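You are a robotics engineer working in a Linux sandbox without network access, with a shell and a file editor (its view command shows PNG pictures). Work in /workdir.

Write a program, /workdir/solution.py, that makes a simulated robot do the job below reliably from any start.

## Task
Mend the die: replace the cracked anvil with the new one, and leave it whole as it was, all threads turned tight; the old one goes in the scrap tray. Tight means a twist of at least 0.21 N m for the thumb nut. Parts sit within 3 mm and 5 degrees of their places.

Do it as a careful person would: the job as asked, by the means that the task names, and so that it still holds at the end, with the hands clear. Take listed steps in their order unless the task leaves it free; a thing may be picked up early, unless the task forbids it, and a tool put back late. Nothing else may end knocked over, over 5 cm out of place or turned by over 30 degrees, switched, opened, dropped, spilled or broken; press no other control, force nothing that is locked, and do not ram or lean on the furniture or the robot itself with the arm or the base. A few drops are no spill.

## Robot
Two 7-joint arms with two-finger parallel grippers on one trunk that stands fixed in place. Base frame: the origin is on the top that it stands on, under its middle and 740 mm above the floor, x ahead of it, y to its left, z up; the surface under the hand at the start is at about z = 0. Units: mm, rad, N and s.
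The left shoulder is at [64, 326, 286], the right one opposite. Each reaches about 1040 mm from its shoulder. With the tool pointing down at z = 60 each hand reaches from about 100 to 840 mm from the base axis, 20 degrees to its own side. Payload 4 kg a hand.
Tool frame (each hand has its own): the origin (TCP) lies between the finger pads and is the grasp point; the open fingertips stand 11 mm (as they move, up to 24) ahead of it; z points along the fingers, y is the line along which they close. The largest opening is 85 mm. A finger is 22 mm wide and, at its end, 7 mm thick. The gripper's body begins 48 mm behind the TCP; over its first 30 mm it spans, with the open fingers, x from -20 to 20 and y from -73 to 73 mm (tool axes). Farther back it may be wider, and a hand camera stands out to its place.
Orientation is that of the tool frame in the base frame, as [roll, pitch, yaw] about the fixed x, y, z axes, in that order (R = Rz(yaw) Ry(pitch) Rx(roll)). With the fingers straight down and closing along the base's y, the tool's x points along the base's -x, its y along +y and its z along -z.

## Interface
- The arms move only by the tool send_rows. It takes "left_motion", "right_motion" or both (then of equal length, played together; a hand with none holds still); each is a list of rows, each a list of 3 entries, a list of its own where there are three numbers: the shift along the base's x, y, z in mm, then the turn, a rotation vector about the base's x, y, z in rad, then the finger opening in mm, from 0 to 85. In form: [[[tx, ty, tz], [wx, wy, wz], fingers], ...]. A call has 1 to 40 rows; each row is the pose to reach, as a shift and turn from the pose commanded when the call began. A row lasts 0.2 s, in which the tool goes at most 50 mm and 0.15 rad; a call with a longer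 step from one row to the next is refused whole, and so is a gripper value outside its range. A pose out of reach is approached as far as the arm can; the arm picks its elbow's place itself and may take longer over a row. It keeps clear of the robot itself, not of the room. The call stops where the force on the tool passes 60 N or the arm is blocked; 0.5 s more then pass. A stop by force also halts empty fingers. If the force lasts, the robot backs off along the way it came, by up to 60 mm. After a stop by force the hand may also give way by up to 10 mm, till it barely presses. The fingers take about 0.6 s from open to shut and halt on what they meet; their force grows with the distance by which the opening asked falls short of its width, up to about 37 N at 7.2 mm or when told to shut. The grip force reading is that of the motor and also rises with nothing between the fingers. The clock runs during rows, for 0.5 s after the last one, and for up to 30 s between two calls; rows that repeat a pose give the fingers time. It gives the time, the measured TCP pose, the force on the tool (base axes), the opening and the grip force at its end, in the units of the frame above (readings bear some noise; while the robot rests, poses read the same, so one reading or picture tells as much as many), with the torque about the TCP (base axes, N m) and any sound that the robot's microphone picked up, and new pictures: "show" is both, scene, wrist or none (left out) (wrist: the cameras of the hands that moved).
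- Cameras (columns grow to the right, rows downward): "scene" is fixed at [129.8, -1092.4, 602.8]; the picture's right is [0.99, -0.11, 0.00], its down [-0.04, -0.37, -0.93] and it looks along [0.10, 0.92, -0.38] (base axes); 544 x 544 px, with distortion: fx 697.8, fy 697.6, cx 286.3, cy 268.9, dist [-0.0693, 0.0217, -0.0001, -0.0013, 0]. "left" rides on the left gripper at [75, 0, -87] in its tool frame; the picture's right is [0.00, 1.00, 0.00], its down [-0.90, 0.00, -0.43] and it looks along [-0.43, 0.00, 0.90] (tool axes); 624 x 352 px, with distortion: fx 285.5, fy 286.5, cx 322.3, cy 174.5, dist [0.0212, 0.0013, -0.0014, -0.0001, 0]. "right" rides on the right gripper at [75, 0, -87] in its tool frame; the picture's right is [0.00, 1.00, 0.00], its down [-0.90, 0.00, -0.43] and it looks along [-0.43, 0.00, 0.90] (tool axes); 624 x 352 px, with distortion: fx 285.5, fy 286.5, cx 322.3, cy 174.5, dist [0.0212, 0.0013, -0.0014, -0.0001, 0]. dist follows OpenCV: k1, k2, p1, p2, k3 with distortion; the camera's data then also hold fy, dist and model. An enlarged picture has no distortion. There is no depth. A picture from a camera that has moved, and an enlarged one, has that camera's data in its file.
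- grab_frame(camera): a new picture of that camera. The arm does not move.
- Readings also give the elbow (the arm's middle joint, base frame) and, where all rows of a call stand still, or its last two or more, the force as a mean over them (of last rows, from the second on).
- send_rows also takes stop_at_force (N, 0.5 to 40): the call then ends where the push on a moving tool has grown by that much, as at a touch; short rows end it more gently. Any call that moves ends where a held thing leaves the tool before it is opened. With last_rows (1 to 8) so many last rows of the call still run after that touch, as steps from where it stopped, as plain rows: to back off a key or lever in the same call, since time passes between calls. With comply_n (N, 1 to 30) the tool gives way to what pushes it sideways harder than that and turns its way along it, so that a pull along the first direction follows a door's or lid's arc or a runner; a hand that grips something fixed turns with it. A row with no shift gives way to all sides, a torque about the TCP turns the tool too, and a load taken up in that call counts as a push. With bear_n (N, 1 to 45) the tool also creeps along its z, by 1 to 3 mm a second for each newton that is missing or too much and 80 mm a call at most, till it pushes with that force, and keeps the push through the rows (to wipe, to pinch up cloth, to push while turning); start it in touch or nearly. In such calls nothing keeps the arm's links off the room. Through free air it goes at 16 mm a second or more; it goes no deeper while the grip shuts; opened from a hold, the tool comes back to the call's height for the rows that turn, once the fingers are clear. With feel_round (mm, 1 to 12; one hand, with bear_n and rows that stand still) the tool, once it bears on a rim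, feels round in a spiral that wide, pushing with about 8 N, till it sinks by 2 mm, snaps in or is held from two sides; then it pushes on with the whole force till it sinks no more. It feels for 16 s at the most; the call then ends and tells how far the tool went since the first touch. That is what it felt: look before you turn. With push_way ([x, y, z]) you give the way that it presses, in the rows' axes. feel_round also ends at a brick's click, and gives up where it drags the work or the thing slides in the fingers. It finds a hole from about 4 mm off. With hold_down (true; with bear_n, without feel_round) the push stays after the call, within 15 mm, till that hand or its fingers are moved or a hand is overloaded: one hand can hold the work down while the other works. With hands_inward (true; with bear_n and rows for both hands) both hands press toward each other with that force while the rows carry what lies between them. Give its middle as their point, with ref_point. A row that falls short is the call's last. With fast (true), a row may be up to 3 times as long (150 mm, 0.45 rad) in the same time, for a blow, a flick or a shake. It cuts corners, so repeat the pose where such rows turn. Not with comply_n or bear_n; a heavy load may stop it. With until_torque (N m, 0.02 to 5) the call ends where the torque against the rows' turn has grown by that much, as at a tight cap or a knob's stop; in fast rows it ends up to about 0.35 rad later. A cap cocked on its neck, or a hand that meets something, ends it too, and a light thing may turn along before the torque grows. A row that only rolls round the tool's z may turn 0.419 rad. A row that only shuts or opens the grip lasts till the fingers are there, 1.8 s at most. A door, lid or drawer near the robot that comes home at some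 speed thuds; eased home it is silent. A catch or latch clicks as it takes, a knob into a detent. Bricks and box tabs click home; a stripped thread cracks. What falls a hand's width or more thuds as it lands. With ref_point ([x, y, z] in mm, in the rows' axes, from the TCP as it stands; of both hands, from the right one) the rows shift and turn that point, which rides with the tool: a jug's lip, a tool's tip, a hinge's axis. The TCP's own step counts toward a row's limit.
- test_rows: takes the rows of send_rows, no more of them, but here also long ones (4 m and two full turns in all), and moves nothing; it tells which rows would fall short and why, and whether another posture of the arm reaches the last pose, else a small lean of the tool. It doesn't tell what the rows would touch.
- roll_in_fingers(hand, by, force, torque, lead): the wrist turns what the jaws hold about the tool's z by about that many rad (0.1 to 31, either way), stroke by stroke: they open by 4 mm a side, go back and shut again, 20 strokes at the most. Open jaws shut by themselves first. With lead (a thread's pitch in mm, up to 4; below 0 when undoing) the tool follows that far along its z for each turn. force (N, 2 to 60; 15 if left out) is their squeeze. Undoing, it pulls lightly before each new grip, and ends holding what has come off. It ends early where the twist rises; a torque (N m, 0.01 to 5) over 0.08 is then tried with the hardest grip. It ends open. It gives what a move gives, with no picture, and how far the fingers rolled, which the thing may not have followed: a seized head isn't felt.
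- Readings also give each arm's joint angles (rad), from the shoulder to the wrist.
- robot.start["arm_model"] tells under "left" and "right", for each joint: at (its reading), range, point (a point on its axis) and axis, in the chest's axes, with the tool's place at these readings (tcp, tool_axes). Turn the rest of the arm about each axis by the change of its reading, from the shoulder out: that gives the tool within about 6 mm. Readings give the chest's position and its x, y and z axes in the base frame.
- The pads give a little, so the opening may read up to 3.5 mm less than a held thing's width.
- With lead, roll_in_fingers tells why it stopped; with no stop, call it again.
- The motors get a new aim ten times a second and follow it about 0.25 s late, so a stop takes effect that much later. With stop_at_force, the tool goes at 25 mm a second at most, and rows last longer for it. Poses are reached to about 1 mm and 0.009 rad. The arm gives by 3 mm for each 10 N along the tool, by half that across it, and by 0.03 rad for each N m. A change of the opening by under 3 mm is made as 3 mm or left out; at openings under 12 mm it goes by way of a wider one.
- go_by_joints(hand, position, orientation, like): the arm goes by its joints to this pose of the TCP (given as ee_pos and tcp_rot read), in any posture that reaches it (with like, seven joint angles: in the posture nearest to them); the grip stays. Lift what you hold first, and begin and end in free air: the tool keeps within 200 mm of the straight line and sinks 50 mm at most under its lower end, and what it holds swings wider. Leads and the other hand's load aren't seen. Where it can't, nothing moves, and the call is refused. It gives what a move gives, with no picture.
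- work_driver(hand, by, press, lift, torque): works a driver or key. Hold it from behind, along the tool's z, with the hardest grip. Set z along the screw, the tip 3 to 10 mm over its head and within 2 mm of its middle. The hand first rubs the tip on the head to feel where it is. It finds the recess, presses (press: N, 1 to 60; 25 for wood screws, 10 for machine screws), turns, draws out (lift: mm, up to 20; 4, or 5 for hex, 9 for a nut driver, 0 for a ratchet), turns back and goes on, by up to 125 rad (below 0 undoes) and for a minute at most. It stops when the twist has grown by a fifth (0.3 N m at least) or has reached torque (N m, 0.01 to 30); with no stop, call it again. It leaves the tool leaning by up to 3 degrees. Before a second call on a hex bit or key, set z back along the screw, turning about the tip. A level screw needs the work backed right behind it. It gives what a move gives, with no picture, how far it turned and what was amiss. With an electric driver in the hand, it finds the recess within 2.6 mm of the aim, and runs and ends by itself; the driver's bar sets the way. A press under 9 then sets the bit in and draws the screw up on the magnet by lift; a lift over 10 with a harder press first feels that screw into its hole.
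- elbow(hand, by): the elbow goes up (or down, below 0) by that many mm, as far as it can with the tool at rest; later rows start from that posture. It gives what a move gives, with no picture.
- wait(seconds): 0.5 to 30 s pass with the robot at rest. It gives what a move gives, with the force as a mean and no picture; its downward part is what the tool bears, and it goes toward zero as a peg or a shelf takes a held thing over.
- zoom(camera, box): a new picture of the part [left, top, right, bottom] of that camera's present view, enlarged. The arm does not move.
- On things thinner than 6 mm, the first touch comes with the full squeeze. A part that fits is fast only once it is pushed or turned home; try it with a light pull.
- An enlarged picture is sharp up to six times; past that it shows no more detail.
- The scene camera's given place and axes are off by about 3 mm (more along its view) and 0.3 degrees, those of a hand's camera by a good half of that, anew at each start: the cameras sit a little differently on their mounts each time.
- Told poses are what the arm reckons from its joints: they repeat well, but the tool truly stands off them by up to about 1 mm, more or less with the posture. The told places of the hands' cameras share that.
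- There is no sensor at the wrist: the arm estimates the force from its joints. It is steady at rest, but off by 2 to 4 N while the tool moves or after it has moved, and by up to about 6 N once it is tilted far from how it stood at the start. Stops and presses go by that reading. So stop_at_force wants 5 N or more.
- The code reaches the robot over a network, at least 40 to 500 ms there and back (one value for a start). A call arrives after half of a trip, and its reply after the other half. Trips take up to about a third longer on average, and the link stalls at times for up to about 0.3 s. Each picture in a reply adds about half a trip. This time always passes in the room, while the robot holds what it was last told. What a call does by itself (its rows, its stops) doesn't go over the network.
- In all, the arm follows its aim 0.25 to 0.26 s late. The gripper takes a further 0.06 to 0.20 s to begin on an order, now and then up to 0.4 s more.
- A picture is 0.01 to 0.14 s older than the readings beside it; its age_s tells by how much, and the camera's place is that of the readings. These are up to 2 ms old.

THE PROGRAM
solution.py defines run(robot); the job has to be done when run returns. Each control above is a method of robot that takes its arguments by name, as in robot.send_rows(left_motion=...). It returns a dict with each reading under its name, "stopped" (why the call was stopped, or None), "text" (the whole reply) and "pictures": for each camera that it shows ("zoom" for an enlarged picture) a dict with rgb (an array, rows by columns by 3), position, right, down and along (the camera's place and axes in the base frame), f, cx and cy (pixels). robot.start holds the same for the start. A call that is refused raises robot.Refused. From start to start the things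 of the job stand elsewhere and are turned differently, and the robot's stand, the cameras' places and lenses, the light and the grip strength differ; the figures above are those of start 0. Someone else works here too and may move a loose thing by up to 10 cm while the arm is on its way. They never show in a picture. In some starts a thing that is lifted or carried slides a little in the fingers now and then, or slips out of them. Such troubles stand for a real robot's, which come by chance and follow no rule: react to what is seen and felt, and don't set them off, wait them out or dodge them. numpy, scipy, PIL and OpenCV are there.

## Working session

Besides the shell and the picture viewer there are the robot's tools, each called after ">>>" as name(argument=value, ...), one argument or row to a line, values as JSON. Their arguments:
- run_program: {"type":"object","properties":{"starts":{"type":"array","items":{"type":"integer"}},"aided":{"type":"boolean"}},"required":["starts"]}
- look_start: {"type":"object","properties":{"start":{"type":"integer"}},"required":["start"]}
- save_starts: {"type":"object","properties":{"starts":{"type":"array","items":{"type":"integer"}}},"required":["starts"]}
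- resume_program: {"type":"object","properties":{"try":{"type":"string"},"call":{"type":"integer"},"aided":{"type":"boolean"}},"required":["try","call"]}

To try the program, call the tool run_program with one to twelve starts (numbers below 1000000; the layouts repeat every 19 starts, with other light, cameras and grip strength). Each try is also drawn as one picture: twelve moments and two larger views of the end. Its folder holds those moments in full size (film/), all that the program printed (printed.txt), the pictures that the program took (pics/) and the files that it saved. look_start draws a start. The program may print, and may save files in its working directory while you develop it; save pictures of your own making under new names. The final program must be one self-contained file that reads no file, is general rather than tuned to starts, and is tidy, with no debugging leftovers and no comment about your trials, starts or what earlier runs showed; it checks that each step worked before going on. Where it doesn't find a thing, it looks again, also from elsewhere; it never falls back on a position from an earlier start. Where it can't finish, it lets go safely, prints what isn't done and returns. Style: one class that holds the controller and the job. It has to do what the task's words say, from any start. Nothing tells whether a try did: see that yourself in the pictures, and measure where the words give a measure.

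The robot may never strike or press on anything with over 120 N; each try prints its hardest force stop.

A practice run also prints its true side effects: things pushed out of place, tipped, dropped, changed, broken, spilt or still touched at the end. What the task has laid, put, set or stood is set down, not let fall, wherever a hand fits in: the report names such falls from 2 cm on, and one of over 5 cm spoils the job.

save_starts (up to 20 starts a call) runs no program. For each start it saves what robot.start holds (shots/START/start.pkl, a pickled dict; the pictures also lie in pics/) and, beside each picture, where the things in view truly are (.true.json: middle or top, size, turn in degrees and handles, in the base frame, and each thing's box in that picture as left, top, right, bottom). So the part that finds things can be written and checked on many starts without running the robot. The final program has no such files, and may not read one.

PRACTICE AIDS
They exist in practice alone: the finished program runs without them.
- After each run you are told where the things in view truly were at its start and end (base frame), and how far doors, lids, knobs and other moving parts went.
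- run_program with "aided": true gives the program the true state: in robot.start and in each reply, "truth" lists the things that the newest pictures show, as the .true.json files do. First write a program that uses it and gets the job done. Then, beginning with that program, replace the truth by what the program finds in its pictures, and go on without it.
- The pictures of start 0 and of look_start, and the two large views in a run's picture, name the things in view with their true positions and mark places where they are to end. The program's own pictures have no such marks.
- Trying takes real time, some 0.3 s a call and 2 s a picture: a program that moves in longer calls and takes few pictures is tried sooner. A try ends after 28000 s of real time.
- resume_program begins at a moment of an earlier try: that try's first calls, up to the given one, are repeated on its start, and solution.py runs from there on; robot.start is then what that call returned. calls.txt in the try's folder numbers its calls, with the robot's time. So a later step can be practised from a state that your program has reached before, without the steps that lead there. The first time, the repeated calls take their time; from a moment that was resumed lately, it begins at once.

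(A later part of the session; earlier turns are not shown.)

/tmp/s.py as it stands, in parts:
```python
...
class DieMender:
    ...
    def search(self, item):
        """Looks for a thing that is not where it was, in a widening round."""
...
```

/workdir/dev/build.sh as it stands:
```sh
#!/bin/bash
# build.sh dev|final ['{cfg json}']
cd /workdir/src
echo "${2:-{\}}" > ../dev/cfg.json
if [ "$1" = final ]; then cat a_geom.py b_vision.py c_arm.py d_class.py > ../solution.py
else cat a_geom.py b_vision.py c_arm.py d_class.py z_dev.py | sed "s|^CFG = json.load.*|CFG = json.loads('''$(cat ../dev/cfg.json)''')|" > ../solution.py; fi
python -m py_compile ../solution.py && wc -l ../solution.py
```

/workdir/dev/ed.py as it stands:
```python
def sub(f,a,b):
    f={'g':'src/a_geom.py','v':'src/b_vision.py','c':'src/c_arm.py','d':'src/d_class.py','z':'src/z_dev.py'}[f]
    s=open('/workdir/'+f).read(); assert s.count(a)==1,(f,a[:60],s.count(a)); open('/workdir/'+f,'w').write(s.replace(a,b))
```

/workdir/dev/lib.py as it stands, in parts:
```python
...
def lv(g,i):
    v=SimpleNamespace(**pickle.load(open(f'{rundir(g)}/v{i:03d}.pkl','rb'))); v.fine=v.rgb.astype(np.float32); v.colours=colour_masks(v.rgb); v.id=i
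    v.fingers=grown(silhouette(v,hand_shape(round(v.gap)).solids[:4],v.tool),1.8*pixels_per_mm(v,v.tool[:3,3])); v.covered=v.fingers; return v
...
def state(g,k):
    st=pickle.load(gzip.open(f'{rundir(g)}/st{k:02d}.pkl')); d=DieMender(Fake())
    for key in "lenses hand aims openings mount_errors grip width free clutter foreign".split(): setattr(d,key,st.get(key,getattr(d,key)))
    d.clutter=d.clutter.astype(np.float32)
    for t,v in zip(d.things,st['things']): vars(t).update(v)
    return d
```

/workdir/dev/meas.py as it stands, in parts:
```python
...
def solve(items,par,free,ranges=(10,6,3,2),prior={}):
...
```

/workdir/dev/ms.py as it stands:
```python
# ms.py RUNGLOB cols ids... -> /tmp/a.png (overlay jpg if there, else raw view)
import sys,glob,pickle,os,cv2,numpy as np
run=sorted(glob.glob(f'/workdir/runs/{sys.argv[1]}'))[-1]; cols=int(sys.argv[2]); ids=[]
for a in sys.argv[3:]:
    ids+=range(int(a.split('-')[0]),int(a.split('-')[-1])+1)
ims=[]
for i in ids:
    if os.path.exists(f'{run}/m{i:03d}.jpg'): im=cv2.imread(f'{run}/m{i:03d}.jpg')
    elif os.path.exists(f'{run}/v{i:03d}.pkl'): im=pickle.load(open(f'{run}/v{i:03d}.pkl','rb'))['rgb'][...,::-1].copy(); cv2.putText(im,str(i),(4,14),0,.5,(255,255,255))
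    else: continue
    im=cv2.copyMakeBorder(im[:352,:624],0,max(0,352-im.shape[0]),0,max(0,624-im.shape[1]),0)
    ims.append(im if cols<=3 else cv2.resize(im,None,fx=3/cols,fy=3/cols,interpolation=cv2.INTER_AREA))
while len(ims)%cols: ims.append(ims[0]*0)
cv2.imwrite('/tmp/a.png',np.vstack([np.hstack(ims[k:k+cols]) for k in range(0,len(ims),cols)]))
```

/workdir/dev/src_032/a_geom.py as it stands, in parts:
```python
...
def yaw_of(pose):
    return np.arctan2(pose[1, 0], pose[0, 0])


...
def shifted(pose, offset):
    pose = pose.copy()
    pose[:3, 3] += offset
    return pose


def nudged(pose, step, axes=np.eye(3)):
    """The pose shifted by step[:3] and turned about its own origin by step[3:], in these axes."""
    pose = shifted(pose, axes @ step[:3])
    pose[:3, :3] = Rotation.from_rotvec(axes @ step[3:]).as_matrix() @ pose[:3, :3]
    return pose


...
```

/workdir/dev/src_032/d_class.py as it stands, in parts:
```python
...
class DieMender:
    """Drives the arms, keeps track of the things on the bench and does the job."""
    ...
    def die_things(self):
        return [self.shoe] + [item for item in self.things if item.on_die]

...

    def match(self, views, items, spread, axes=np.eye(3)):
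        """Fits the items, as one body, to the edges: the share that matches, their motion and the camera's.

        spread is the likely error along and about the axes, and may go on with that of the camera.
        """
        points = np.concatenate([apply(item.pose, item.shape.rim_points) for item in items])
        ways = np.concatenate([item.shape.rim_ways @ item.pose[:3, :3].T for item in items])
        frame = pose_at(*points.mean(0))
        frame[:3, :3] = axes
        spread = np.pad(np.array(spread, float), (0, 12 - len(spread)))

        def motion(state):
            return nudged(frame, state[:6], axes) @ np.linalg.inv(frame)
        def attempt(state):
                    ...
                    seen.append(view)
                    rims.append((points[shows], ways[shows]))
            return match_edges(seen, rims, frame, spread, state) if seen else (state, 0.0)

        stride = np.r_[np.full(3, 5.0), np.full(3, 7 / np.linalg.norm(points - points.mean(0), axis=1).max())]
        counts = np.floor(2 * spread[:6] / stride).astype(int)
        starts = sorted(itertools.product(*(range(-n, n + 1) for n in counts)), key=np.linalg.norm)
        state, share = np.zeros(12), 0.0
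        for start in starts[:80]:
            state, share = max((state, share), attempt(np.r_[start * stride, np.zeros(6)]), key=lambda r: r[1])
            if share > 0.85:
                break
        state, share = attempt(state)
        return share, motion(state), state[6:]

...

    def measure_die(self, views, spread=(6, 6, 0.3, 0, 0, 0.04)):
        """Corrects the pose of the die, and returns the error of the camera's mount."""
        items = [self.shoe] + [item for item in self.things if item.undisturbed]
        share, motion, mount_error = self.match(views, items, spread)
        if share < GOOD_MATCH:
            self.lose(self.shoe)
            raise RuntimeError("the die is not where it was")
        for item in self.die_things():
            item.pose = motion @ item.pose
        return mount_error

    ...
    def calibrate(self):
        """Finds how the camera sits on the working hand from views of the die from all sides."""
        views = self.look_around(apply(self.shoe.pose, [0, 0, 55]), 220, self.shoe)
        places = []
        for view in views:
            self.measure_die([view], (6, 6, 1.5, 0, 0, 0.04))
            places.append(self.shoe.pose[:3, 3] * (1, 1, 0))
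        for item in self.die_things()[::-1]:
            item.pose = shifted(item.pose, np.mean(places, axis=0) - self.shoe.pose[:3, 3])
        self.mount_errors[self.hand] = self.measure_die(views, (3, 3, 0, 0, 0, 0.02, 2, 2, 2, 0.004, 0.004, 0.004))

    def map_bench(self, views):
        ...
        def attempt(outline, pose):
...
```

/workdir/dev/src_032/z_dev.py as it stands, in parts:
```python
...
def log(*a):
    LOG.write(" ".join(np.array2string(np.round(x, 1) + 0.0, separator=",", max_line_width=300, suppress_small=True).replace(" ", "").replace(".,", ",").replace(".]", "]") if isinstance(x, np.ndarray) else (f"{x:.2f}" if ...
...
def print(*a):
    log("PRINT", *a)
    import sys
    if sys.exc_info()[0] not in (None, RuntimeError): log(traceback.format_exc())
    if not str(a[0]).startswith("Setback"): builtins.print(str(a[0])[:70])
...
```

```bash
cd /workdir && cat dev/lib.py dev/ed.py; sed -n 1,110p src/a_geom.py
```

```text
import sys,glob,pickle,time,re
src=''.join(open(f'/workdir/src/{f}.py').read() for f in('a_geom','b_vision','c_arm','d_class'))
exec(src)
def rundir(g): return sorted(glob.glob(f'/workdir/runs/{g}'))[-1]
def lv(g,i):
    v=SimpleNamespace(**pickle.load(open(f'{rundir(g)}/v{i:03d}.pkl','rb'))); v.fine=v.rgb.astype(np.float32); v.colours=colour_masks(v.rgb); v.id=i
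    v.fingers=grown(silhouette(v,hand_shape(round(v.gap)).solids[:4],v.tool),1.8*pixels_per_mm(v,v.tool[:3,3])); v.covered=v.fingers; return v
def sheet(ims,cols,out='/tmp/a.png'):
    ims=list(ims); H=max(i.shape[0] for i in ims); W=max(i.shape[1] for i in ims)
    ims=[cv2.copyMakeBorder(i,0,H-i.shape[0],0,W-i.shape[1],0) for i in ims]
    while len(ims)%cols: ims.append(ims[0]*0)
    cv2.imwrite(out,np.vstack([np.hstack(ims[k:k+cols]) for k in range(0,len(ims),cols)])[...,::-1])
import gzip
class Fake:
    Refused=Exception
    def __init__(s):
        s.start={f'{h}_{k}':v for h in('left','right') for k,v in(('ee_pos',[400,0,300]),('tcp_rot',[PI,0,0]),('finger_gap',85),('joint angles',[0]*7))}; s.start['pictures']={}
def state(g,k):
    st=pickle.load(gzip.open(f'{rundir(g)}/st{k:02d}.pkl')); d=DieMender(Fake())
    for key in "lenses hand aims openings mount_errors grip width free clutter foreign".split(): setattr(d,key,st.get(key,getattr(d,key)))
    d.clutter=d.clutter.astype(np.float32)
    for t,v in zip(d.things,st['things']): vars(t).update(v)
    return d
def sub(f,a,b):
    f={'g':'src/a_geom.py','v':'src/b_vision.py','c':'src/c_arm.py','d':'src/d_class.py','z':'src/z_dev.py'}[f]
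    s=open('/workdir/'+f).read(); assert s.count(a)==1,(f,a[:60],s.count(a)); open('/workdir/'+f,'w').write(s.replace(a,b))
"""Mend the lead-forming die: swap the cracked anvil for the new one and rebuild the die.

Lengths are in mm, angles in rad, forces in N.  A pose is a 4 x 4 matrix in the base frame;
a part's own frame lies in the middle of its underside, with x along its long side.
"""
import contextlib
import itertools
from functools import lru_cache
from types import SimpleNamespace

import cv2
import numpy as np
from scipy.ndimage import maximum_filter1d
from scipy.optimize import minimize
from scipy.spatial import ConvexHull
from scipy.spatial.distance import cdist
from scipy.spatial.transform import Rotation

PI = np.pi
UP = np.array([0.0, 0.0, 1.0])


# ---------------------------------------------------------------- poses

def wrap(angle):
    return (angle + PI) % (2 * PI) - PI


def pose_at(x=0.0, y=0.0, z=0.0, yaw=0.0, pitch=0.0, roll=0.0):
    pose = np.eye(4)
    pose[:3, :3] = Rotation.from_euler("xyz", [roll, pitch, yaw]).as_matrix()
    pose[:3, 3] = x, y, z
    return pose


def yaw_of(pose):
    return np.arctan2(pose[1, 0], pose[0, 0])


def pitch_of(pose):
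    return -np.arcsin(np.clip(pose[2, 0], -1, 1))


def tilt_of(pose):
    return np.arccos(np.clip(pose[2, 2], -1, 1))


def shifted(pose, offset):
    pose = pose.copy()
    pose[:3, 3] += offset
    return pose


def nudged(pose, step, axes=np.eye(3)):
    """The pose shifted by step[:3] and turned about its own origin by step[3:], in these axes."""
    pose = shifted(pose, axes @ step[:3])
    pose[:3, :3] = Rotation.from_rotvec(axes @ step[3:]).as_matrix() @ pose[:3, :3]
    return pose


def apply(pose, points):
    return np.asarray(points, float) @ pose[:3, :3].T + pose[:3, 3]


def apart(a, b):
    """Level distance between two poses."""
    return float(np.linalg.norm(a[:2, 3] - b[:2, 3]))


# ---------------------------------------------------------------- shapes

def rect(half_x, half_y, x=0.0, y=0.0):
    return np.array([[1, 1], [-1, 1], [-1, -1], [1, -1]]) * [half_x, half_y] + [x, y]


def ring(radius, x=0.0, y=0.0, corners=32):
    angles = np.arange(corners) * 2 * PI / corners
    return np.c_[x + radius * np.cos(angles), y + radius * np.sin(angles)]


def level(outline, z):
    return np.c_[outline, np.full(len(outline), z)]


def prism(outline, bottom, top):
    return np.r_[level(outline, bottom), level(outline, top)]


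def skin(corners, step):
    """Points about a step apart all over the convex hull of the corners."""
    points = []
    for a, b, c in corners[ConvexHull(corners).simplices]:
        n = int(max(np.linalg.norm(b - a), np.linalg.norm(c - a), np.linalg.norm(c - b)) / step) + 1
        i, j = np.tril_indices(n + 1)
        points.append(a + np.outer(i - j, b - a) / n + np.outer(j, c - a) / n)
    points = np.concatenate(points)
    return points[np.unique(np.round(points * 2 / step), axis=0, return_index=True)[1]]


def trace(rim):
    """Points along a closed rim or a single edge, and the direction at each."""
    points, ways = [], []
    for a, b in zip(rim, rim[1:] if len(rim) == 2 else np.roll(rim, -1, axis=0)):
        length = np.linalg.norm(b - a)
        n = int(length ** 0.65) if len(rim) <= 4 else 1
        points.append(a + np.outer((np.arange(n) + 0.5) / n, b - a))
        ways.append(np.tile((b - a) / length, (n, 1)))
    return np.concatenate(points), np.concatenate(ways)
```

```bash
cd /workdir && cat > dev/calib.py <<'E'
# replay all logged calibrations with synthetic extra mount errors
exec(open('/workdir/dev/lib.py').read())
from multiprocessing import Pool
import os
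jobs=[]
for d in sorted(glob.glob('/workdir/runs/03[23]_*')+glob.glob('/workdir/runs/02[4568]_*')):
    step=0
    for l in open(d+'/log.txt'):
        if l.startswith('STEP'): step=int(l.split()[1])
        m=re.match(r'MEAS \[([\d, ]+)\] die (\S+) \[([^]]*)\] true\[([^]]*)\] mount',l)
        if m: jobs+= [(os.path.basename(d),step,eval('['+m[1]+']'),eval('['+m[4]+']'),s) for s in range(int(sys.argv[1]))]
def job(j):
    g,step,ids,true,seed=j
    d=state(g,step); vs=[lv(g,i) for i in ids]
    for t in d.things: t.pose=vs[0].poses[t.name]; t.on_die=t.name in vs[0].on_die
    d.undisturbed=None
    rng=np.random.default_rng(seed*1000+ids[0]+true[0]); e=np.r_[rng.normal(0,[2,2,2.5]),rng.normal(0,.003,3)]*(seed>0)
    for v in vs: v.camera=nudged(v.camera,e,v.camera[:3,:3])
    d.look_around=lambda *a:vs; d.mount_errors={}
    shares=[]; m0=d.match
    def match(*a,**k):
        r=m0(*a,**k); shares.append(r[0]); return r
    d.match=match; t0=time.process_time()
    try: d.calibrate()
    except RuntimeError as x: return j,None,shares,e,0
    return j,d.shoe.pose[:2,3]-true[:2],shares,d.mount_errors[d.hand],time.process_time()-t0
with Pool(os.cpu_count()) as p: R=p.map(job,jobs)
bad=0
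for j,err,sh,m,t in R:
    if err is None or np.linalg.norm(err)>1.5 or sh[-1]<.8: bad+=1; print(j[0],j[1],j[4],None if err is None else err.round(1),np.round(sh,2),m[:3].round(1))
print(bad,'bad of',len(R),'mean s',np.mean([r[4] for r in R]).round(1),'mean err',np.mean([np.linalg.norm(r[1]) for r in R if r[1] is not None]).round(2))
E
nproc; time OMP_NUM_THREADS=1 OPENBLAS_NUM_THREADS=1 python dev/calib.py 4 | tail -40
```

```text
2
024_start43 1 2 None [0.87 0.83 0.92 0.94 0.45] [5.  0.8 1.4]
024_start46 1 3 None [0.92 0.93 0.95 0.85 0.5 ] [ 0.5 -4.6  0.2]
024_start51 13 1 [-3.2 -1.8] [0.93 1.   0.85] [-0.3 -1.  -0.8]
025_start40 1 3 None [0.8  0.86 0.93 0.88 0.43] [ 1.4 -2.8 -5. ]
025_start40 16 1 [ 1.2 -3.3] [1.   1.   0.82 1.   0.66] [ 0.8 -0.8 -2.9]
025_start40 16 3 [ 1.1 -2.7] [1.   1.   0.79 1.   0.76] [-2.  -0.6 -4.6]
025_start42 1 1 [ 1.7 -4.5] [0.87 0.84 0.9  0.91 0.53] [-0.8  2.6  1.6]
025_start42 1 3 [ 4.9 -2.5] [0.93 0.88 0.95 0.92 0.53] [ 0.4 -1.   2.9]
025_start55 1 1 [-2.3 -5.5] [0.9  0.9  0.9  0.9  0.54] [ 0.3 -1.   2.6]
025_start55 2 1 None [0.83 0.9  0.94 0.91 0.48] [-3.3 -0.8 -2.2]
025_start70 2 2 None [0.93 0.93 0.93 0.45] [-2.2 -2.3 -4.7]
025_start73 3 3 [ 2.1 -4. ] [0.93 0.94 0.97 0.97 0.51] [-0.5 -0.7 -2.2]
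026_start44 1 3 None [0.9  0.88 0.89 0.85 0.37] [ 1.2 -5.  -3.5]
026_start45 1 2 None [0.92 0.91 0.93 0.84 0.47] [-0.1  2.4 -1.9]
026_start45 8 2 [-0.2  0. ] [0.94 0.97 0.9  0.98 0.61] [-1.3 -0.8  3.3]
026_start53 1 1 None [0.83 0.84 0.84 0.78 0.45] [-3.5  4.7  0.3]
028_start44 1 3 None [0.9  0.87 0.9  0.85 0.38] [ 1.2 -5.  -3.5]
028_start54 1 3 None [0.94 0.89 0.92 0.89 0.34] [-2.9 -3.1  2.9]
032_start100 1 2 None [0.86 0.89 0.93 0.92 0.45] [5.  0.8 1.4]
032_start111 1 3 None [0.92 0.89 0.91 0.9  0.39] [-2.9 -3.1  2.9]
033_start110 1 1 None [0.76 0.82 0.85 0.84 0.44] [-3.5  4.7  0.3]
033_start113 1 2 None [0.87 0.9  0.84 0.88 0.42] [ 2.9 -2.7 -6.5]
033_start114 1 1 None [0.85 0.9  0.9  0.91 0.44] [2.3 3.4 0.8]
033_start114 1 2 None [0.85 0.91 0.9  0.91 0.45] [-0.2  4.3 -2.2]
033_start115 1 2 None [0.88 0.93 0.88 0.86 0.48] [-2.2  3.  -4.4]
033_start120 1 3 None [0.88 0.89 0.9  0.89 0.48] [ 1.2 -5.  -3.5]
033_start121 1 0 [-0.9  5.3] [0.93 0.93 0.94 0.89 0.53] [ 2.2  1.7 -0.2]
033_start121 1 1 None [0.94 0.92 0.88 0.87 0.49] [-1.9 -0.5 -3.1]
033_start121 1 2 None [0.93 0.93 0.93 0.89 0.48] [-0.1  2.4 -1.9]
033_start121 1 3 [-0.8  5.3] [0.91 0.92 0.91 0.88 0.52] [ 1.8  1.3 -3.9]
033_start122 1 3 None [0.84 0.89 0.88 0.83 0.43] [ 0.5 -4.6  0.2]
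31 bad of 184 mean s 0.7 mean err 0.83
real	1m50.288s
user	3m15.435s
sys	0m1.093s
```

```bash
cd /workdir && python - <<'E'
exec(open('dev/ed.py').read())
sub('d','''    def match(self, views, items, spread, axes=np.eye(3)):
        """Fits the items, as one body, to the edges: the share that matches, their motion and the camera's.

        spread is the likely error along and about the axes, and may go on with that of the camera.
        """''','''    def match(self, views, items, spread, axes=np.eye(3), mount_error=np.zeros(6)):
        """Fits the items, as one body, to the edges: the share that matches, their motion and the camera's.

        spread is the likely error along and about the axes.  It may go on with that of the camera's
        mount, for which mount_error is a first guess.
        """''')
sub('d','attempt(np.r_[start * stride, np.zeros(6)])','attempt(np.r_[start * stride, mount_error])')
sub('d','''    def measure_die(self, views, spread=(6, 6, 0.3, 0, 0, 0.04)):
        """Corrects the pose of the die, and returns the error of the camera's mount."""
        items = [self.shoe] + [item for item in self.things if item.undisturbed]
        share, motion, mount_error = self.match(views, items, spread)
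''','''    def measure_die(self, views, spread=(6, 6, 0.3, 0, 0, 0.04), mount_error=np.zeros(6)):
        """Corrects the pose of the die, and returns the error of the camera's mount."""
        items = [self.shoe] + [item for item in self.things if item.undisturbed]
        share, motion, mount_error = self.match(views, items, spread, mount_error=mount_error)
''')
sub('d','''            self.measure_die([view], (6, 6, 1.5, 0, 0, 0.04))
            places.append(self.shoe.pose[:3, 3] * (1, 1, 0))
        for item in self.die_things()[::-1]:
            item.pose = shifted(item.pose, np.mean(places, axis=0) - self.shoe.pose[:3, 3])
        self.mount_errors[self.hand] = self.measure_die(views, (3, 3, 0, 0, 0, 0.02, 2, 2, 2, 0.004, 0.004, 0.004))
''','''            self.measure_die([view], (8, 8, 2, 0, 0, 0.04))
            places += list(self.shoe.pose[:3, 3])
        slopes = np.concatenate([np.c_[np.eye(3, 2), -view.camera[:3, :3]] for view in views])
        x, y, *offset = np.linalg.solve(slopes.T @ slopes + np.diag([0, 0, 0.05, 0.05, 0.05]), slopes.T @ places)
        for item in self.die_things()[::-1]:
            item.pose = shifted(item.pose, (x, y, 0) - self.shoe.pose[:3, 3])
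        spread = (3, 3, 0, 0, 0, 0.02, 2, 2, 2, 0.004, 0.004, 0.004)
        self.mount_errors[self.hand] = self.measure_die(views, spread, np.r_[offset, 0, 0, 0])
''')
sub('z','''    def match(self, views, items, spread, axes=np.eye(3)):
        share, motion, mount = super().match(views, items, spread, axes)''','''    def match(self, views, items, spread, *a, **k):
        share, motion, mount = super().match(views, items, spread, *a, **k)''')
E
time OMP_NUM_THREADS=1 OPENBLAS_NUM_THREADS=1 python dev/calib.py 6 | tail -40
```

```text
025_start70 2 2 None [0.92 0.92 0.93 0.47] [-2.2 -2.3 -4.7]
1 bad of 276 mean s 0.9 mean err 0.64
real	2m35.536s
user	4m34.546s
sys	0m0.982s
```

```bash
cd /workdir && cat > /tmp/c1.py <<'E'
exec(open('/workdir/dev/calib.py').read().split('with Pool')[0])
for j in jobs:
    if j[0]=='025_start70' and j[1]==2 and j[4]==2:
        m0=DieMender.measure_die
        def md(s,views,spread,*a):
            print('pre',s.shoe.pose[:3,3].round(1),np.degrees(yaw_of(s.shoe.pose)).round(1),[np.round(x,1) for x in a]); r=m0(s,views,spread,*a); print(' post',s.shoe.pose[:3,3].round(1),np.degrees(yaw_of(s.shoe.pose)).round(1),views[0].camera[:3,3].round(),views[0].camera[:3,2].round(2)); return r
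        DieMender.measure_die=md
        print(j,job(j)[1:])
E
python /tmp/c1.py 3
```

```text
pre [ 6.077e+02 -2.345e+02  1.000e-01] 75.8 []
 post [ 605.  -227.7    2.4] 75.9 [618. -58. 201.] [-0.05 -0.64 -0.77]
pre [ 605.  -227.7    2.4] 75.9 []
 post [ 613.  -232.     5.9] 75.8 [ 610. -233.  259.] [-0.19  0.   -0.98]
pre [ 613.  -232.     5.9] 75.8 []
 post [ 613.9 -235.8    5.8] 75.8 [ 644. -262.  275.] [-0.14  0.13 -0.98]
pre [ 613.9 -235.8    5.8] 75.8 []
('025_start70', 2, [100, 101, 102, 103], [608, -235, 50, 76, 0], 2) (None, [np.float64(0.9215116279069767), np.float64(0.9224489795918367), np.float64(0.9270833333333334), np.float64(0.4732142857142857)], array([-2.17899696e+00, -2.28199395e+00, -4.66160230e+00,  2.90065720e-03,
       -6.40276101e-04,  2.54754385e-03]), 0)
```

```bash
cd /workdir && grep -E "MEAS \[10[0-3]" runs/025_start70/log.txt | cut -c1-160; python dev/ms.py 025_start70 2 100 101 102 103
```

```text
MEAS [100] die 0.92 [607.1,-232.7,51.5,76,0] true[608,-235,50,76,0]
MEAS [101] die 0.87 [609.3,-234.2,52.3,75.9,0] true[608,-235,50,76,0]
MEAS [102] die 0.92 [609.6,-235.2,52.3,76,0] true[608,-235,50,76,0]
MEAS [103] die 0.89 [605.5,-236.4,51.1,76.1,0] true[608,-235,50,76,0]
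MEAS [100, 101, 102, 103] die 0.90 [607.7,-235.2,50.5,75.9,0] true[608,-235,50,76,0] mount [0.4,1.6,2] [1.1,1.8,1.1]
```

View /tmp/a.png

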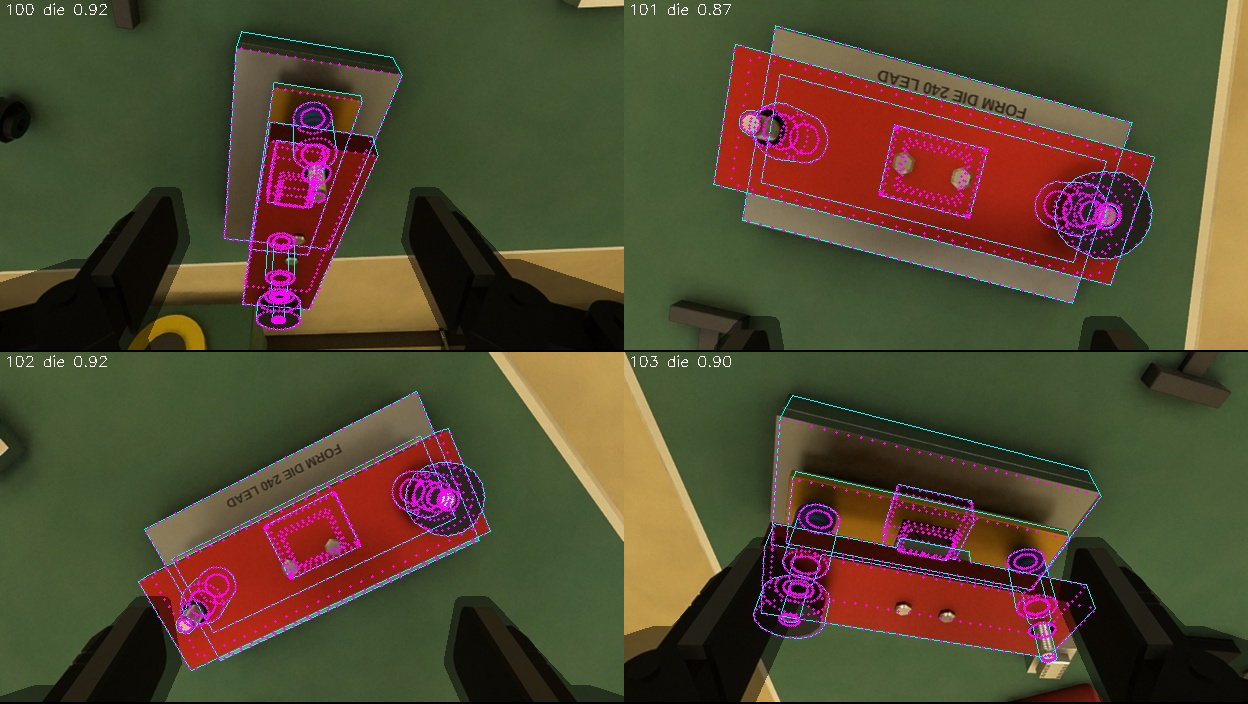

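```bash
cd /workdir && python - <<'E'
exec(open('dev/ed.py').read())
sub('d','(8, 8, 2, 0, 0, 0.04)','(8, 8, 2.5, 0, 0, 0.03)')
E
python /tmp/c1.py 3 | tail -4; time OMP_NUM_THREADS=1 OPENBLAS_NUM_THREADS=1 python dev/calib.py 8 | tail -40
```

```text
 post [ 613.9 -235.8    5.8] 75.8 [ 644. -262.  275.] [-0.14  0.13 -0.98]
pre [ 613.9 -235.8    5.8] 75.8 []
('025_start70', 2, [100, 101, 102, 103], [608, -235, 50, 76, 0], 2) (None, [np.float64(0.9215116279069767), np.float64(0.9224489795918367), np.float64(0.9270833333333334), np.float64(0.4823529411764706)], array([-2.17899696e+00, -2.28199395e+00, -4.66160230e+00,  2.90065720e-03,
       -6.40276101e-04,  2.54754385e-03]), 0)
025_start70 2 2 None [0.92 0.92 0.93 0.48] [-2.2 -2.3 -4.7]
1 bad of 368 mean s 0.8 mean err 0.64
real	3m9.119s
user	5m38.759s
sys	0m1.029s
```

```bash
cd /workdir && cat > /tmp/c2.py <<'E'
exec(open('/workdir/dev/lib.py').read())
g='025_start70'; d=state(g,2); v=lv(g,103)
for t in d.things: t.pose=v.poses[t.name]; t.on_die=t.name in v.on_die
e=np.array([-2.179,-2.282,-4.66,2.9e-3,-6.4e-4,2.5e-3]); v.camera=nudged(v.camera,e,v.camera[:3,:3])
items=[d.shoe]+[t for t in d.things if t.undisturbed]; print([t.name for t in items])
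sh,mo,_=d.match([v],items,(8,8,2.5,0,0,.03)); print(sh,(mo@d.shoe.pose)[:3,3],d.shoe.pose[:3,3])
E
python /tmp/c2.py
```

```text
['die', 'cracked anvil', 'stripper plate', 'spring 1', 'spring 2', 'punch plate', 'thumb nut 1', 'thumb nut 2']
0.8646153846153846 [ 600.51885009 -239.02598664    2.19800045] [ 6.07715893e+02 -2.34472825e+02  5.93927303e-02]
```

```bash
cd /workdir && python - <<'E'
exec(open('dev/ed.py').read())
sub('d','(8, 8, 2.5, 0, 0, 0.03)','(8, 8, 2.5, 0, 0, 0.04)')
sub('d','for start in starts[:80]:','for start in starts[:250]:')
E
python /tmp/c1.py 3 | tail -3; time OMP_NUM_THREADS=1 OPENBLAS_NUM_THREADS=1 python dev/calib.py 8 | tail -40
```

```text
 post [ 607.7 -235.2    0. ] 75.9 [618. -58. 201.] [-0.05 -0.64 -0.77]
('025_start70', 2, [100, 101, 102, 103], [608, -235, 50, 76, 0], 2) (array([-0.34127614, -0.21122331]), [np.float64(0.9215116279069767), np.float64(0.9224489795918367), np.float64(0.9270833333333334), np.float64(0.8738461538461538), np.float64(0.8974776240846216)], array([ 2.55662966e+00,  3.96511576e+00,  6.58587986e+00, -7.62154996e-04,
        3.70800321e-03, -3.34925016e-04]), 2.484931414)
0 bad of 368 mean s 1.7 mean err 0.64
real	6m4.422s
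user	10m39.345s
sys	0m1.049s
```

```bash
cd /workdir; cat > dev/health.py <<'E'
# near misses in the logs of a batch
import sys,glob,re,numpy as np
for d in sorted(glob.glob(f'/workdir/runs/{sys.argv[1]}_*')):
    out=[];step=0;cal=0
    for l in open(d+'/log.txt'):
        if l.startswith('STEP'): step=l.split()[1]
        m=re.match(r'MEAS \[([\d, ]+)\] (.*?) (\d\.\d\d) \[([^]]*)\](?: true\[([^]]*)\])?',l)
        if m:
            sh=float(m[3]); a=np.array(eval('['+m[4]+']')); b=m[5] and np.array(eval('['+m[5]+']'))
            e=np.linalg.norm(a[:2]-b[:2]) if m[5] else 0
            single=m[2]=='die' and step=='1' and ',' not in m[1]
            if sh<float(sys.argv[2] if len(sys.argv)>2 else .62) or 2.2<e<25 and not single: out.append(f'{step}:v{m[1].split(",")[-1].strip()} {m[2][:9]} {sh} e{e:.1f}')
        m=re.match(r'# (\d+) .* F \[([^]]*)\]',l)
        if m:
            f=np.array(eval('['+m[2]+']'))
            if np.linalg.norm(f)>22: out.append(f'{step}:#{m[1]} F{np.linalg.norm(f):.0f}')
            if 'felt' in l or 'sank' in l or 'spiral' in l: out.append(f'{step}:#{m[1]} feel')
            if 'stopped' in l and not re.search('torque grew|torque asked|too hard|TOUCH',l): out.append(f'{step}:#{m[1]} '+l[l.index('stopped'):][:70].strip())
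            s=re.search(r'sag(-?\d+)',l)
            if s and int(s[1])>90: out.append(f'{step}:#{m[1]} sag{s[1]}')
        if l.startswith('GRIP') and 'False' in l: out.append(f'{step}:grip?')
        if 'test_rows:' in l: out.append(f'{step}:short')
    o=[]
    for x in out:
        if x not in o: o.append(x)
    print(d.split('_')[-1][5:],'|'.join(o)[:600])
E
python dev/health.py 032; python dev/health.py 033
```

```text
100 2:#36 sag105|2:#37 sag105|2:#40 sag127|2:#41 sag127|2:#44 sag140|2:#45 sag141|2:#48 sag143|2:#49 sag143|2:#52 sag145|2:#53 sag145|2:#56 sag105|2:#57 sag104|2:#60 sag126|2:#61 sag125|2:#64 sag128|2:#65 sag126|2:#66 sag123|3:#87 sag111|3:#88 sag111|3:#91 sag107|3:#92 sag106|3:#95 sag112|3:#96 sag112|3:#99 sag91|3:#103 sag92|3:#104 sag92|3:#107 sag91|3:#108 sag91|3:#111 sag91|3:#115 sag92|3:#116 sag91|5:v23 spring 2 0.97 e2.4|6:v27 spring 1 0.98 e2.4|8:v35 cracked a 0.54 e0.5|17:#429 sag134|17:#430 sag133|17:#433 sag122|17:#434 sag122|17:#437 sag131|17:#438 sag131|17:#441 sag119|17:#442 sag119|17
111 2:#36 sag107|2:#37 sag107|2:#40 sag112|2:#41 sag112|2:#46 sag98|2:#47 sag97|2:#54 sag97|2:#55 sag96|2:#62 sag92|2:#63 sag91|2:#64 sag102|2:#65 sag101|2:#66 sag99|3:#91 sag105|3:#92 sag105|3:#93 sag99|3:#94 sag98|3:#95 sag111|3:#96 sag110|3:#101 sag109|3:#102 sag109|3:#103 sag113|3:#104 sag112|3:#107 sag102|3:#108 sag101|3:#113 sag97|3:#114 sag96|3:#115 sag113|3:#116 sag111|3:#117 sag109|15:#371 sag91|15:#372 sag91|15:#377 sag102|15:#378 sag103|15:#379 sag92|15:#380 sag91|15:#385 sag102|15:#386 sag101|15:#387 sag97|15:#388 sag98|15:#393 sag102|15:#394 sag101|15:#395 sag97|17:#429 sag95|17:#430 
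112 7:#207 stopped in row 7 (left hand): the held thing left the tool; the comman|14:#409 feel|14:#409 stopped in row 2 (left hand): it sank and bears again, or is held from
118 1:#25 sag105|2:#38 sag100|2:#39 sag100|2:#40 sag117|2:#41 sag117|2:#44 sag94|2:#45 sag94|2:#48 sag119|2:#49 sag118|2:#52 sag118|2:#53 sag118|2:#56 sag119|2:#57 sag118|2:#58 sag102|2:#59 sag102|2:#60 sag103|2:#61 sag101|2:#64 sag120|2:#65 sag120|2:#66 sag116|3:#91 sag98|3:#92 sag98|3:#95 sag98|3:#96 sag96|3:#99 sag96|3:#100 sag96|3:#103 sag98|3:#104 sag97|3:#107 sag91|3:#108 sag91|3:#111 sag92|3:#112 sag92|3:#115 sag91|3:v15 thumb nut 0.28 e4.2|6:v27 spring 1 0.97 e2.8|8:v35 cracked a 0.55 e0.4|17:#427 sag101|17:#428 sag100|17:#429 sag98|17:#430 sag98|17:#433 sag99|17:#434 sag97|17:#437 sag98|1
124 2:#36 sag111|2:#37 sag110|2:#40 sag127|2:#41 sag126|2:#44 sag107|2:#45 sag107|2:#48 sag130|2:#49 sag129|2:#52 sag130|2:#53 sag130|2:#56 sag111|2:#57 sag111|2:#60 sag113|2:#61 sag113|2:#64 sag116|2:#65 sag114|2:#66 sag112|3:#87 sag121|3:#88 sag121|3:#91 sag126|3:#92 sag125|3:#99 sag110|3:#100 sag109|3:#107 sag130|3:#108 sag128|3:#111 sag111|3:#112 sag111|3:#115 sag128|3:#116 sag128|3:#117 sag124|4:v19 punch pla 0.32 e0.9|5:v23 spring 2 0.98 e2.6|9:v44 new anvil 0.61 e0.1|15:#392 sag101|15:#393 sag100|15:#396 sag108|15:#397 sag108|15:#400 sag107|15:#401 sag107|17:#449 sag131|17:#450 sag132|17:#4
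127 2:#36 sag95|2:#37 sag95|2:#48 sag104|2:#49 sag104|2:#58 sag91|3:#89 sag106|3:#90 sag106|3:#91 sag97|3:#92 sag97|3:#93 sag107|3:#94 sag106|3:#95 sag98|3:#96 sag97|3:#97 sag107|3:#98 sag106|3:#99 sag97|3:#100 sag97|3:#101 sag105|3:#102 sag105|3:#103 sag98|3:#104 sag97|3:#105 sag99|3:#106 sag99|3:#107 sag121|3:#108 sag120|3:#109 sag99|3:#110 sag99|3:#111 sag123|3:#112 sag122|3:#113 sag98|3:#114 sag98|3:#115 sag116|3:#116 sag115|3:#117 sag112|8:v35 cracked a 0.58 e0.7|9:v40 new anvil 0.61 e1.6|15:#390 sag108|15:#391 sag107|15:#396 sag97|15:#397 sag96|15:#398 sag95|15:#399 sag96|15:#404 sag98|15:#4
110 2:#36 sag101|2:#37 sag101|2:#40 sag107|2:#41 sag107|2:#44 sag106|2:#45 sag106|2:#48 sag106|2:#49 sag106|2:#52 sag107|2:#53 sag106|2:#56 sag106|2:#57 sag106|2:#60 sag106|2:#61 sag105|2:#64 sag106|2:#65 sag105|2:#66 sag103|3:#103 sag98|3:#104 sag97|3:#115 sag91|8:v35 cracked a 0.57 e0.6|8:v35 cracked a 0.59 e0.5|17:#427 sag99|17:#428 sag97|17:#429 sag95|17:#430 sag95|17:#445 sag91|17:#446 sag91|17:#447 sag99|17:#448 sag99|17:#449 sag97|17:#450 sag95
113 2:#36 sag94|2:#37 sag94|2:#38 sag111|2:#39 sag111|2:#40 sag126|2:#41 sag125|2:#42 sag116|2:#43 sag116|2:#44 sag103|2:#45 sag102|2:#46 sag114|2:#47 sag114|2:#48 sag109|2:#49 sag108|2:#52 sag128|2:#53 sag128|2:#54 sag93|2:#55 sag93|2:#56 sag131|2:#57 sag129|2:#60 sag104|2:#61 sag104|2:#62 sag122|2:#63 sag121|2:#64 sag105|2:#65 sag104|2:#66 sag102|2:v11 thumb nut 0.87 e2.5|3:#87 sag112|3:#88 sag111|3:#91 sag125|3:#92 sag125|3:#93 sag124|3:#94 sag124|3:#95 sag120|3:#96 sag119|3:#97 sag97|3:#98 sag97|3:#99 sag121|3:#100 sag121|3:#103 sag103|3:#104 sag102|3:#105 sag100|3:#106 sag99|3:#107 sag105|3:#
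114 2:#36 sag108|2:#37 sag107|2:#38 sag110|2:#39 sag109|2:#44 sag91|2:#45 sag91|2:#48 sag119|2:#49 sag118|2:#50 sag109|2:#51 sag109|2:#56 sag97|2:#57 sag97|2:#58 sag96|2:#59 sag96|2:#64 sag121|2:#65 sag120|2:#66 sag118|3:#87 sag126|3:#88 sag126|3:#91 sag130|3:#92 sag129|3:#95 sag139|3:#96 sag139|3:#99 sag133|3:#100 sag132|3:#103 sag114|3:#104 sag113|3:#107 sag144|3:#108 sag144|3:#111 sag145|3:#112 sag145|3:#115 sag119|3:#116 sag118|3:#117 sag115|5:v23 spring 2 0.98 e2.4|8:v35 cracked a 0.55 e0.4|9:v40 new anvil 0.6 e0.5|15:#392 sag134|15:#393 sag133|15:#396 sag123|15:#397 sag123|15:#400 sag139|15:
115 2:#46 sag91|2:#47 sag91|3:#87 sag93|3:#88 sag93|3:#91 sag94|3:#92 sag93|3:#95 sag94|3:#96 sag93|3:#97 sag118|3:#98 sag118|3:#105 sag105|3:#106 sag103|3:#111 sag108|3:#112 sag107|3:#113 sag102|3:#114 sag102|3:#115 sag91|9:v45 new anvil 0.61 e0.4|9:#266 feel|9:#266 stopped in row 2 (right hand): it sank and bears again, or is held fro|15:#393 sag118|15:#394 sag117|15:#397 sag106|15:#398 sag105|15:#401 sag105|15:#402 sag105|15:#405 sag105|15:#406 sag105|15:#407 sag91|15:#413 sag105|15:#414 sag105
116 1:#25 sag119|2:#36 sag135|2:#37 sag135|2:#38 sag119|2:#39 sag118|2:#40 sag126|2:#41 sag126|2:#42 sag140|2:#43 sag140|2:#44 sag104|2:#45 sag103|2:#46 sag114|2:#47 sag113|2:#48 sag130|2:#49 sag129|2:#50 sag121|2:#51 sag120|2:#52 sag143|2:#53 sag141|2:#54 sag123|2:#55 sag122|2:#56 sag134|2:#57 sag133|2:#58 sag137|2:#59 sag136|2:#60 sag126|2:#61 sag126|2:#62 sag118|2:#63 sag116|2:#64 sag138|2:#65 sag136|2:#66 sag133|3:#89 sag127|3:#90 sag126|3:#93 sag122|3:#94 sag120|3:#97 sag122|3:#98 sag121|3:#101 sag122|3:#102 sag122|3:#105 sag123|3:#106 sag123|3:#109 sag98|3:#110 sag98|3:#113 sag99|3:#114 sag9
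117 1:#25 sag127|2:#36 sag140|2:#37 sag139|2:#38 sag97|2:#39 sag96|2:#40 sag142|2:#41 sag142|2:#44 sag122|2:#45 sag122|2:#46 sag98|2:#47 sag97|2:#48 sag125|2:#49 sag125|2:#52 sag126|2:#53 sag127|2:#54 sag106|2:#55 sag104|2:#56 sag135|2:#57 sag135|2:#60 sag151|2:#61 sag150|2:#62 sag108|2:#63 sag108|2:#64 sag160|2:#65 sag159|2:#66 sag156|3:#87 sag106|3:#88 sag105|3:#95 sag119|3:#96 sag118|3:#115 sag114|3:#116 sag112|3:#117 sag110|3:v15 thumb nut 0.79 e2.4|5:v23 spring 2 0.95 e3.0|9:#240 stopped in row 5 (right hand): the held thing left the tool; the comma|9:v49 new anvil 0.0 e60.1|15:#470 sag124|15
120 2:v11 thumb nut 0.87 e2.4|3:#86 sag148|3:#87 sag147|3:#88 sag91|3:#89 sag91|3:#90 sag93|3:#91 sag93|3:#92 sag107|3:#93 sag107|3:#96 sag126|3:#97 sag125|3:#100 sag108|3:#101 sag107|3:#102 sag108|3:#103 sag107|3:#106 sag101|3:#107 sag101|3:#108 sag108|3:#109 sag108|3:#110 sag101|3:#111 sag101|3:#112 sag109|3:#113 sag108|3:#114 sag101|3:#115 sag99|3:#116 sag96|5:v23 spring 2 0.98 e2.8|6:v27 spring 1 0.98 e2.2|8:v35 cracked a 0.58 e0.3|15:#368 sag140|15:#369 sag141|15:#378 sag105|15:#379 sag105|15:#386 sag104|15:#387 sag104|15:#388 sag91|15:#392 sag113|15:#393 sag113|15:#394 sag108
121 1:v8 die 0.53 e5.4|2:v9 die 0.91 e5.0|2:#36 sag126|2:#37 sag126|2:#38 sag93|2:#39 sag92|2:#40 sag98|2:#41 sag98|2:#42 sag110|2:#43 sag108|2:#48 sag92|2:#49 sag92|2:#52 sag120|2:#53 sag119|2:#54 sag108|2:#55 sag106|2:#60 sag114|2:#61 sag113|2:#64 sag93|2:#65 sag92|2:#66 sag92|2:#67 sag93|2:#70 sag92|2:#71 sag91|2:#72 sag92|2:#73 sag92|2:#80 sag95|2:#81 sag95|2:#82 sag119|2:#83 sag119|2:#84 sag119|2:#85 sag119|2:#86 sag108|2:#87 sag107|2:#88 sag118|2:#89 sag119|2:#90 sag119|2:#91 sag119|2:#92 sag101|2:#93 sag101|2:#94 sag96|2:#95 sag94|2:#96 sag93|2:v11 thumb nut 0.21 e6.5|2:v11 thumb nut 0.31 e
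122 2:#38 sag92|2:#39 sag91|3:#86 sag131|3:#87 sag130|3:#88 sag95|3:#89 sag94|3:#92 sag112|3:#93 sag111|3:#94 sag96|3:#95 sag96|3:#96 sag94|3:#97 sag94|3:#100 sag105|3:#101 sag105|3:#104 sag106|3:#105 sag105|3:#108 sag105|3:#109 sag105|3:#112 sag105|3:#113 sag105|8:v35 cracked a 0.57 e0.0|15:#368 sag141|15:#369 sag141|15:#370 sag94|15:#371 sag93|15:#376 sag109|15:#377 sag107|15:#378 sag94|15:#379 sag93|15:#384 sag107|15:#385 sag107|15:#386 sag93|15:#387 sag93|15:#388 sag93|15:#389 sag93|15:#392 sag110|15:#393 sag109|15:#394 sag105|17:#426 sag92|17:#427 sag92
123 1:#25 sag115|2:#36 sag101|2:#37 sag100|2:#38 sag110|2:#39 sag110|2:#40 sag113|2:#41 sag113|2:#42 sag100|2:#43 sag101|2:#44 sag97|2:#45 sag96|2:#46 sag112|2:#47 sag111|2:#48 sag97|2:#49 sag96|2:#50 sag105|2:#51 sag104|2:#52 sag124|2:#53 sag123|2:#54 sag96|2:#55 sag96|2:#56 sag98|2:#57 sag99|2:#58 sag91|2:#59 sag91|2:#60 sag125|2:#61 sag124|2:#64 sag119|2:#65 sag118|2:#66 sag115|3:#87 sag96|3:#88 sag96|3:#89 sag114|3:#90 sag113|3:#91 sag113|3:#92 sag112|3:#93 sag96|3:#94 sag96|3:#95 sag92|3:#96 sag92|3:#97 sag91|3:#99 sag113|3:#100 sag113|3:#101 sag91|3:#103 sag114|3:#104 sag114|3:#107 sag115|3:
125 2:#36 sag113|2:#37 sag112|2:#38 sag104|2:#39 sag105|2:#40 sag118|2:#41 sag117|2:#42 sag123|2:#43 sag123|2:#44 sag94|2:#45 sag93|2:#46 sag123|2:#47 sag123|2:#48 sag92|2:#49 sag92|2:#50 sag123|2:#51 sag122|2:#54 sag106|2:#55 sag105|2:#56 sag104|2:#57 sag103|2:#58 sag123|2:#59 sag122|2:#60 sag115|2:#61 sag114|2:#62 sag123|2:#63 sag123|2:#64 sag114|2:#65 sag112|2:#66 sag109|3:#87 sag117|3:#88 sag117|3:#89 sag105|3:#90 sag105|3:#93 sag100|3:#94 sag100|3:#95 sag98|3:#96 sag98|3:#99 sag114|3:#100 sag114|3:#101 sag106|3:#102 sag106|3:#105 sag123|3:#106 sag123|3:#107 sag97|3:#108 sag97|3:#111 sag106|3:
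126 2:#35 sag211|2:#36 sag210|2:#37 sag106|2:#38 sag105|2:#39 sag92|2:#40 sag93|2:#41 sag105|2:#42 sag104|2:#43 sag94|2:#44 sag94|2:#45 sag92|2:#46 sag91|2:#47 sag95|2:#48 sag95|2:#51 sag114|2:#52 sag113|2:#53 sag93|2:#54 sag93|2:#55 sag115|2:#56 sag115|2:#59 sag98|2:#60 sag97|2:#61 sag102|2:#62 sag102|2:#63 sag118|2:#64 sag117|2:#65 sag114|3:#86 sag129|3:#87 sag128|3:#90 sag138|3:#91 sag138|3:#94 sag123|3:#95 sag122|3:#98 sag131|3:#99 sag130|3:#102 sag103|3:#103 sag102|3:#104 sag107|3:#105 sag106|3:#106 sag103|3:#107 sag103|3:#108 sag99|3:#109 sag98|3:#110 sag132|3:#111 sag131|3:#114 sag132|3:#11
```

```bash
cd /workdir && sed -i 's/int(s\[1\])>90/int(s[1])>200/; s/2.2<e<25/3.1<e<25/; s/else .62/else .53/' dev/health.py && sed -i "s/'torque grew|torque asked|too hard|TOUCH'/'torque grew|torque asked|too hard|TOUCH|it sank|held thing left'/" dev/health.py && python dev/health.py 032; python dev/health.py 033
```

```text
100 
111 
112 14:#409 feel
118 3:v15 thumb nut 0.28 e4.2
124 4:v19 punch pla 0.32 e0.9
127 
110 
113 
114 
115 9:#266 feel
116 8:v35 cracked a 0.42 e1.5|10:v43 stripper  0.08 e57.9|15:#406 sag214|15:#407 sag213
117 9:v49 new anvil 0.0 e60.1
120 
121 1:v8 die 0.53 e5.4|2:v9 die 0.91 e5.0|2:v11 thumb nut 0.21 e6.5|2:v11 thumb nut 0.31 e5.5|2:grip?|2:v12 thumb nut 0.98 e5.1|3:v13 die 0.93 e5.7|3:v15 thumb nut 0.18 e1.1|3:v15 thumb nut 0.92 e4.9|3:v16 thumb nut 0.97 e4.9|4:v17 die 0.97 e4.6|4:v19 punch pla 1.0 e5.8|4:v19 punch pla 1.0 e5.7|4:v20 punch pla 1.0 e4.4|5:v21 die 0.92 e5.4|5:v23 spring 2 0.9 e6.0|5:v23 spring 2 0.98 e5.6|5:v24 spring 2 0.95 e6.3|6:v25 die 0.93 e5.3|6:v27 spring 1 0.98 e5.6|6:v27 spring 1 0.98 e5.4|6:v28 spring 1 0.97 e6.2|7:v29 die 0.87 e4.6|7:v31 stripper  1.0 e5.4|7:v32 stripper  1.0 e4.9|8:v35 die 0.94 e3.4|8:v3
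122 
123 
125 12:v53 spring 2 0.0 e63.5
126 2:#35 sag211|2:#36 sag210
```

```bash
cd /workdir && dev/build.sh dev '{}' && df -h /workdir | tail -1 && du -sh runs
```

```text
1981 ../solution.py
/dev/vda        252G   12G   70G  14% /
9.7G	runs
```

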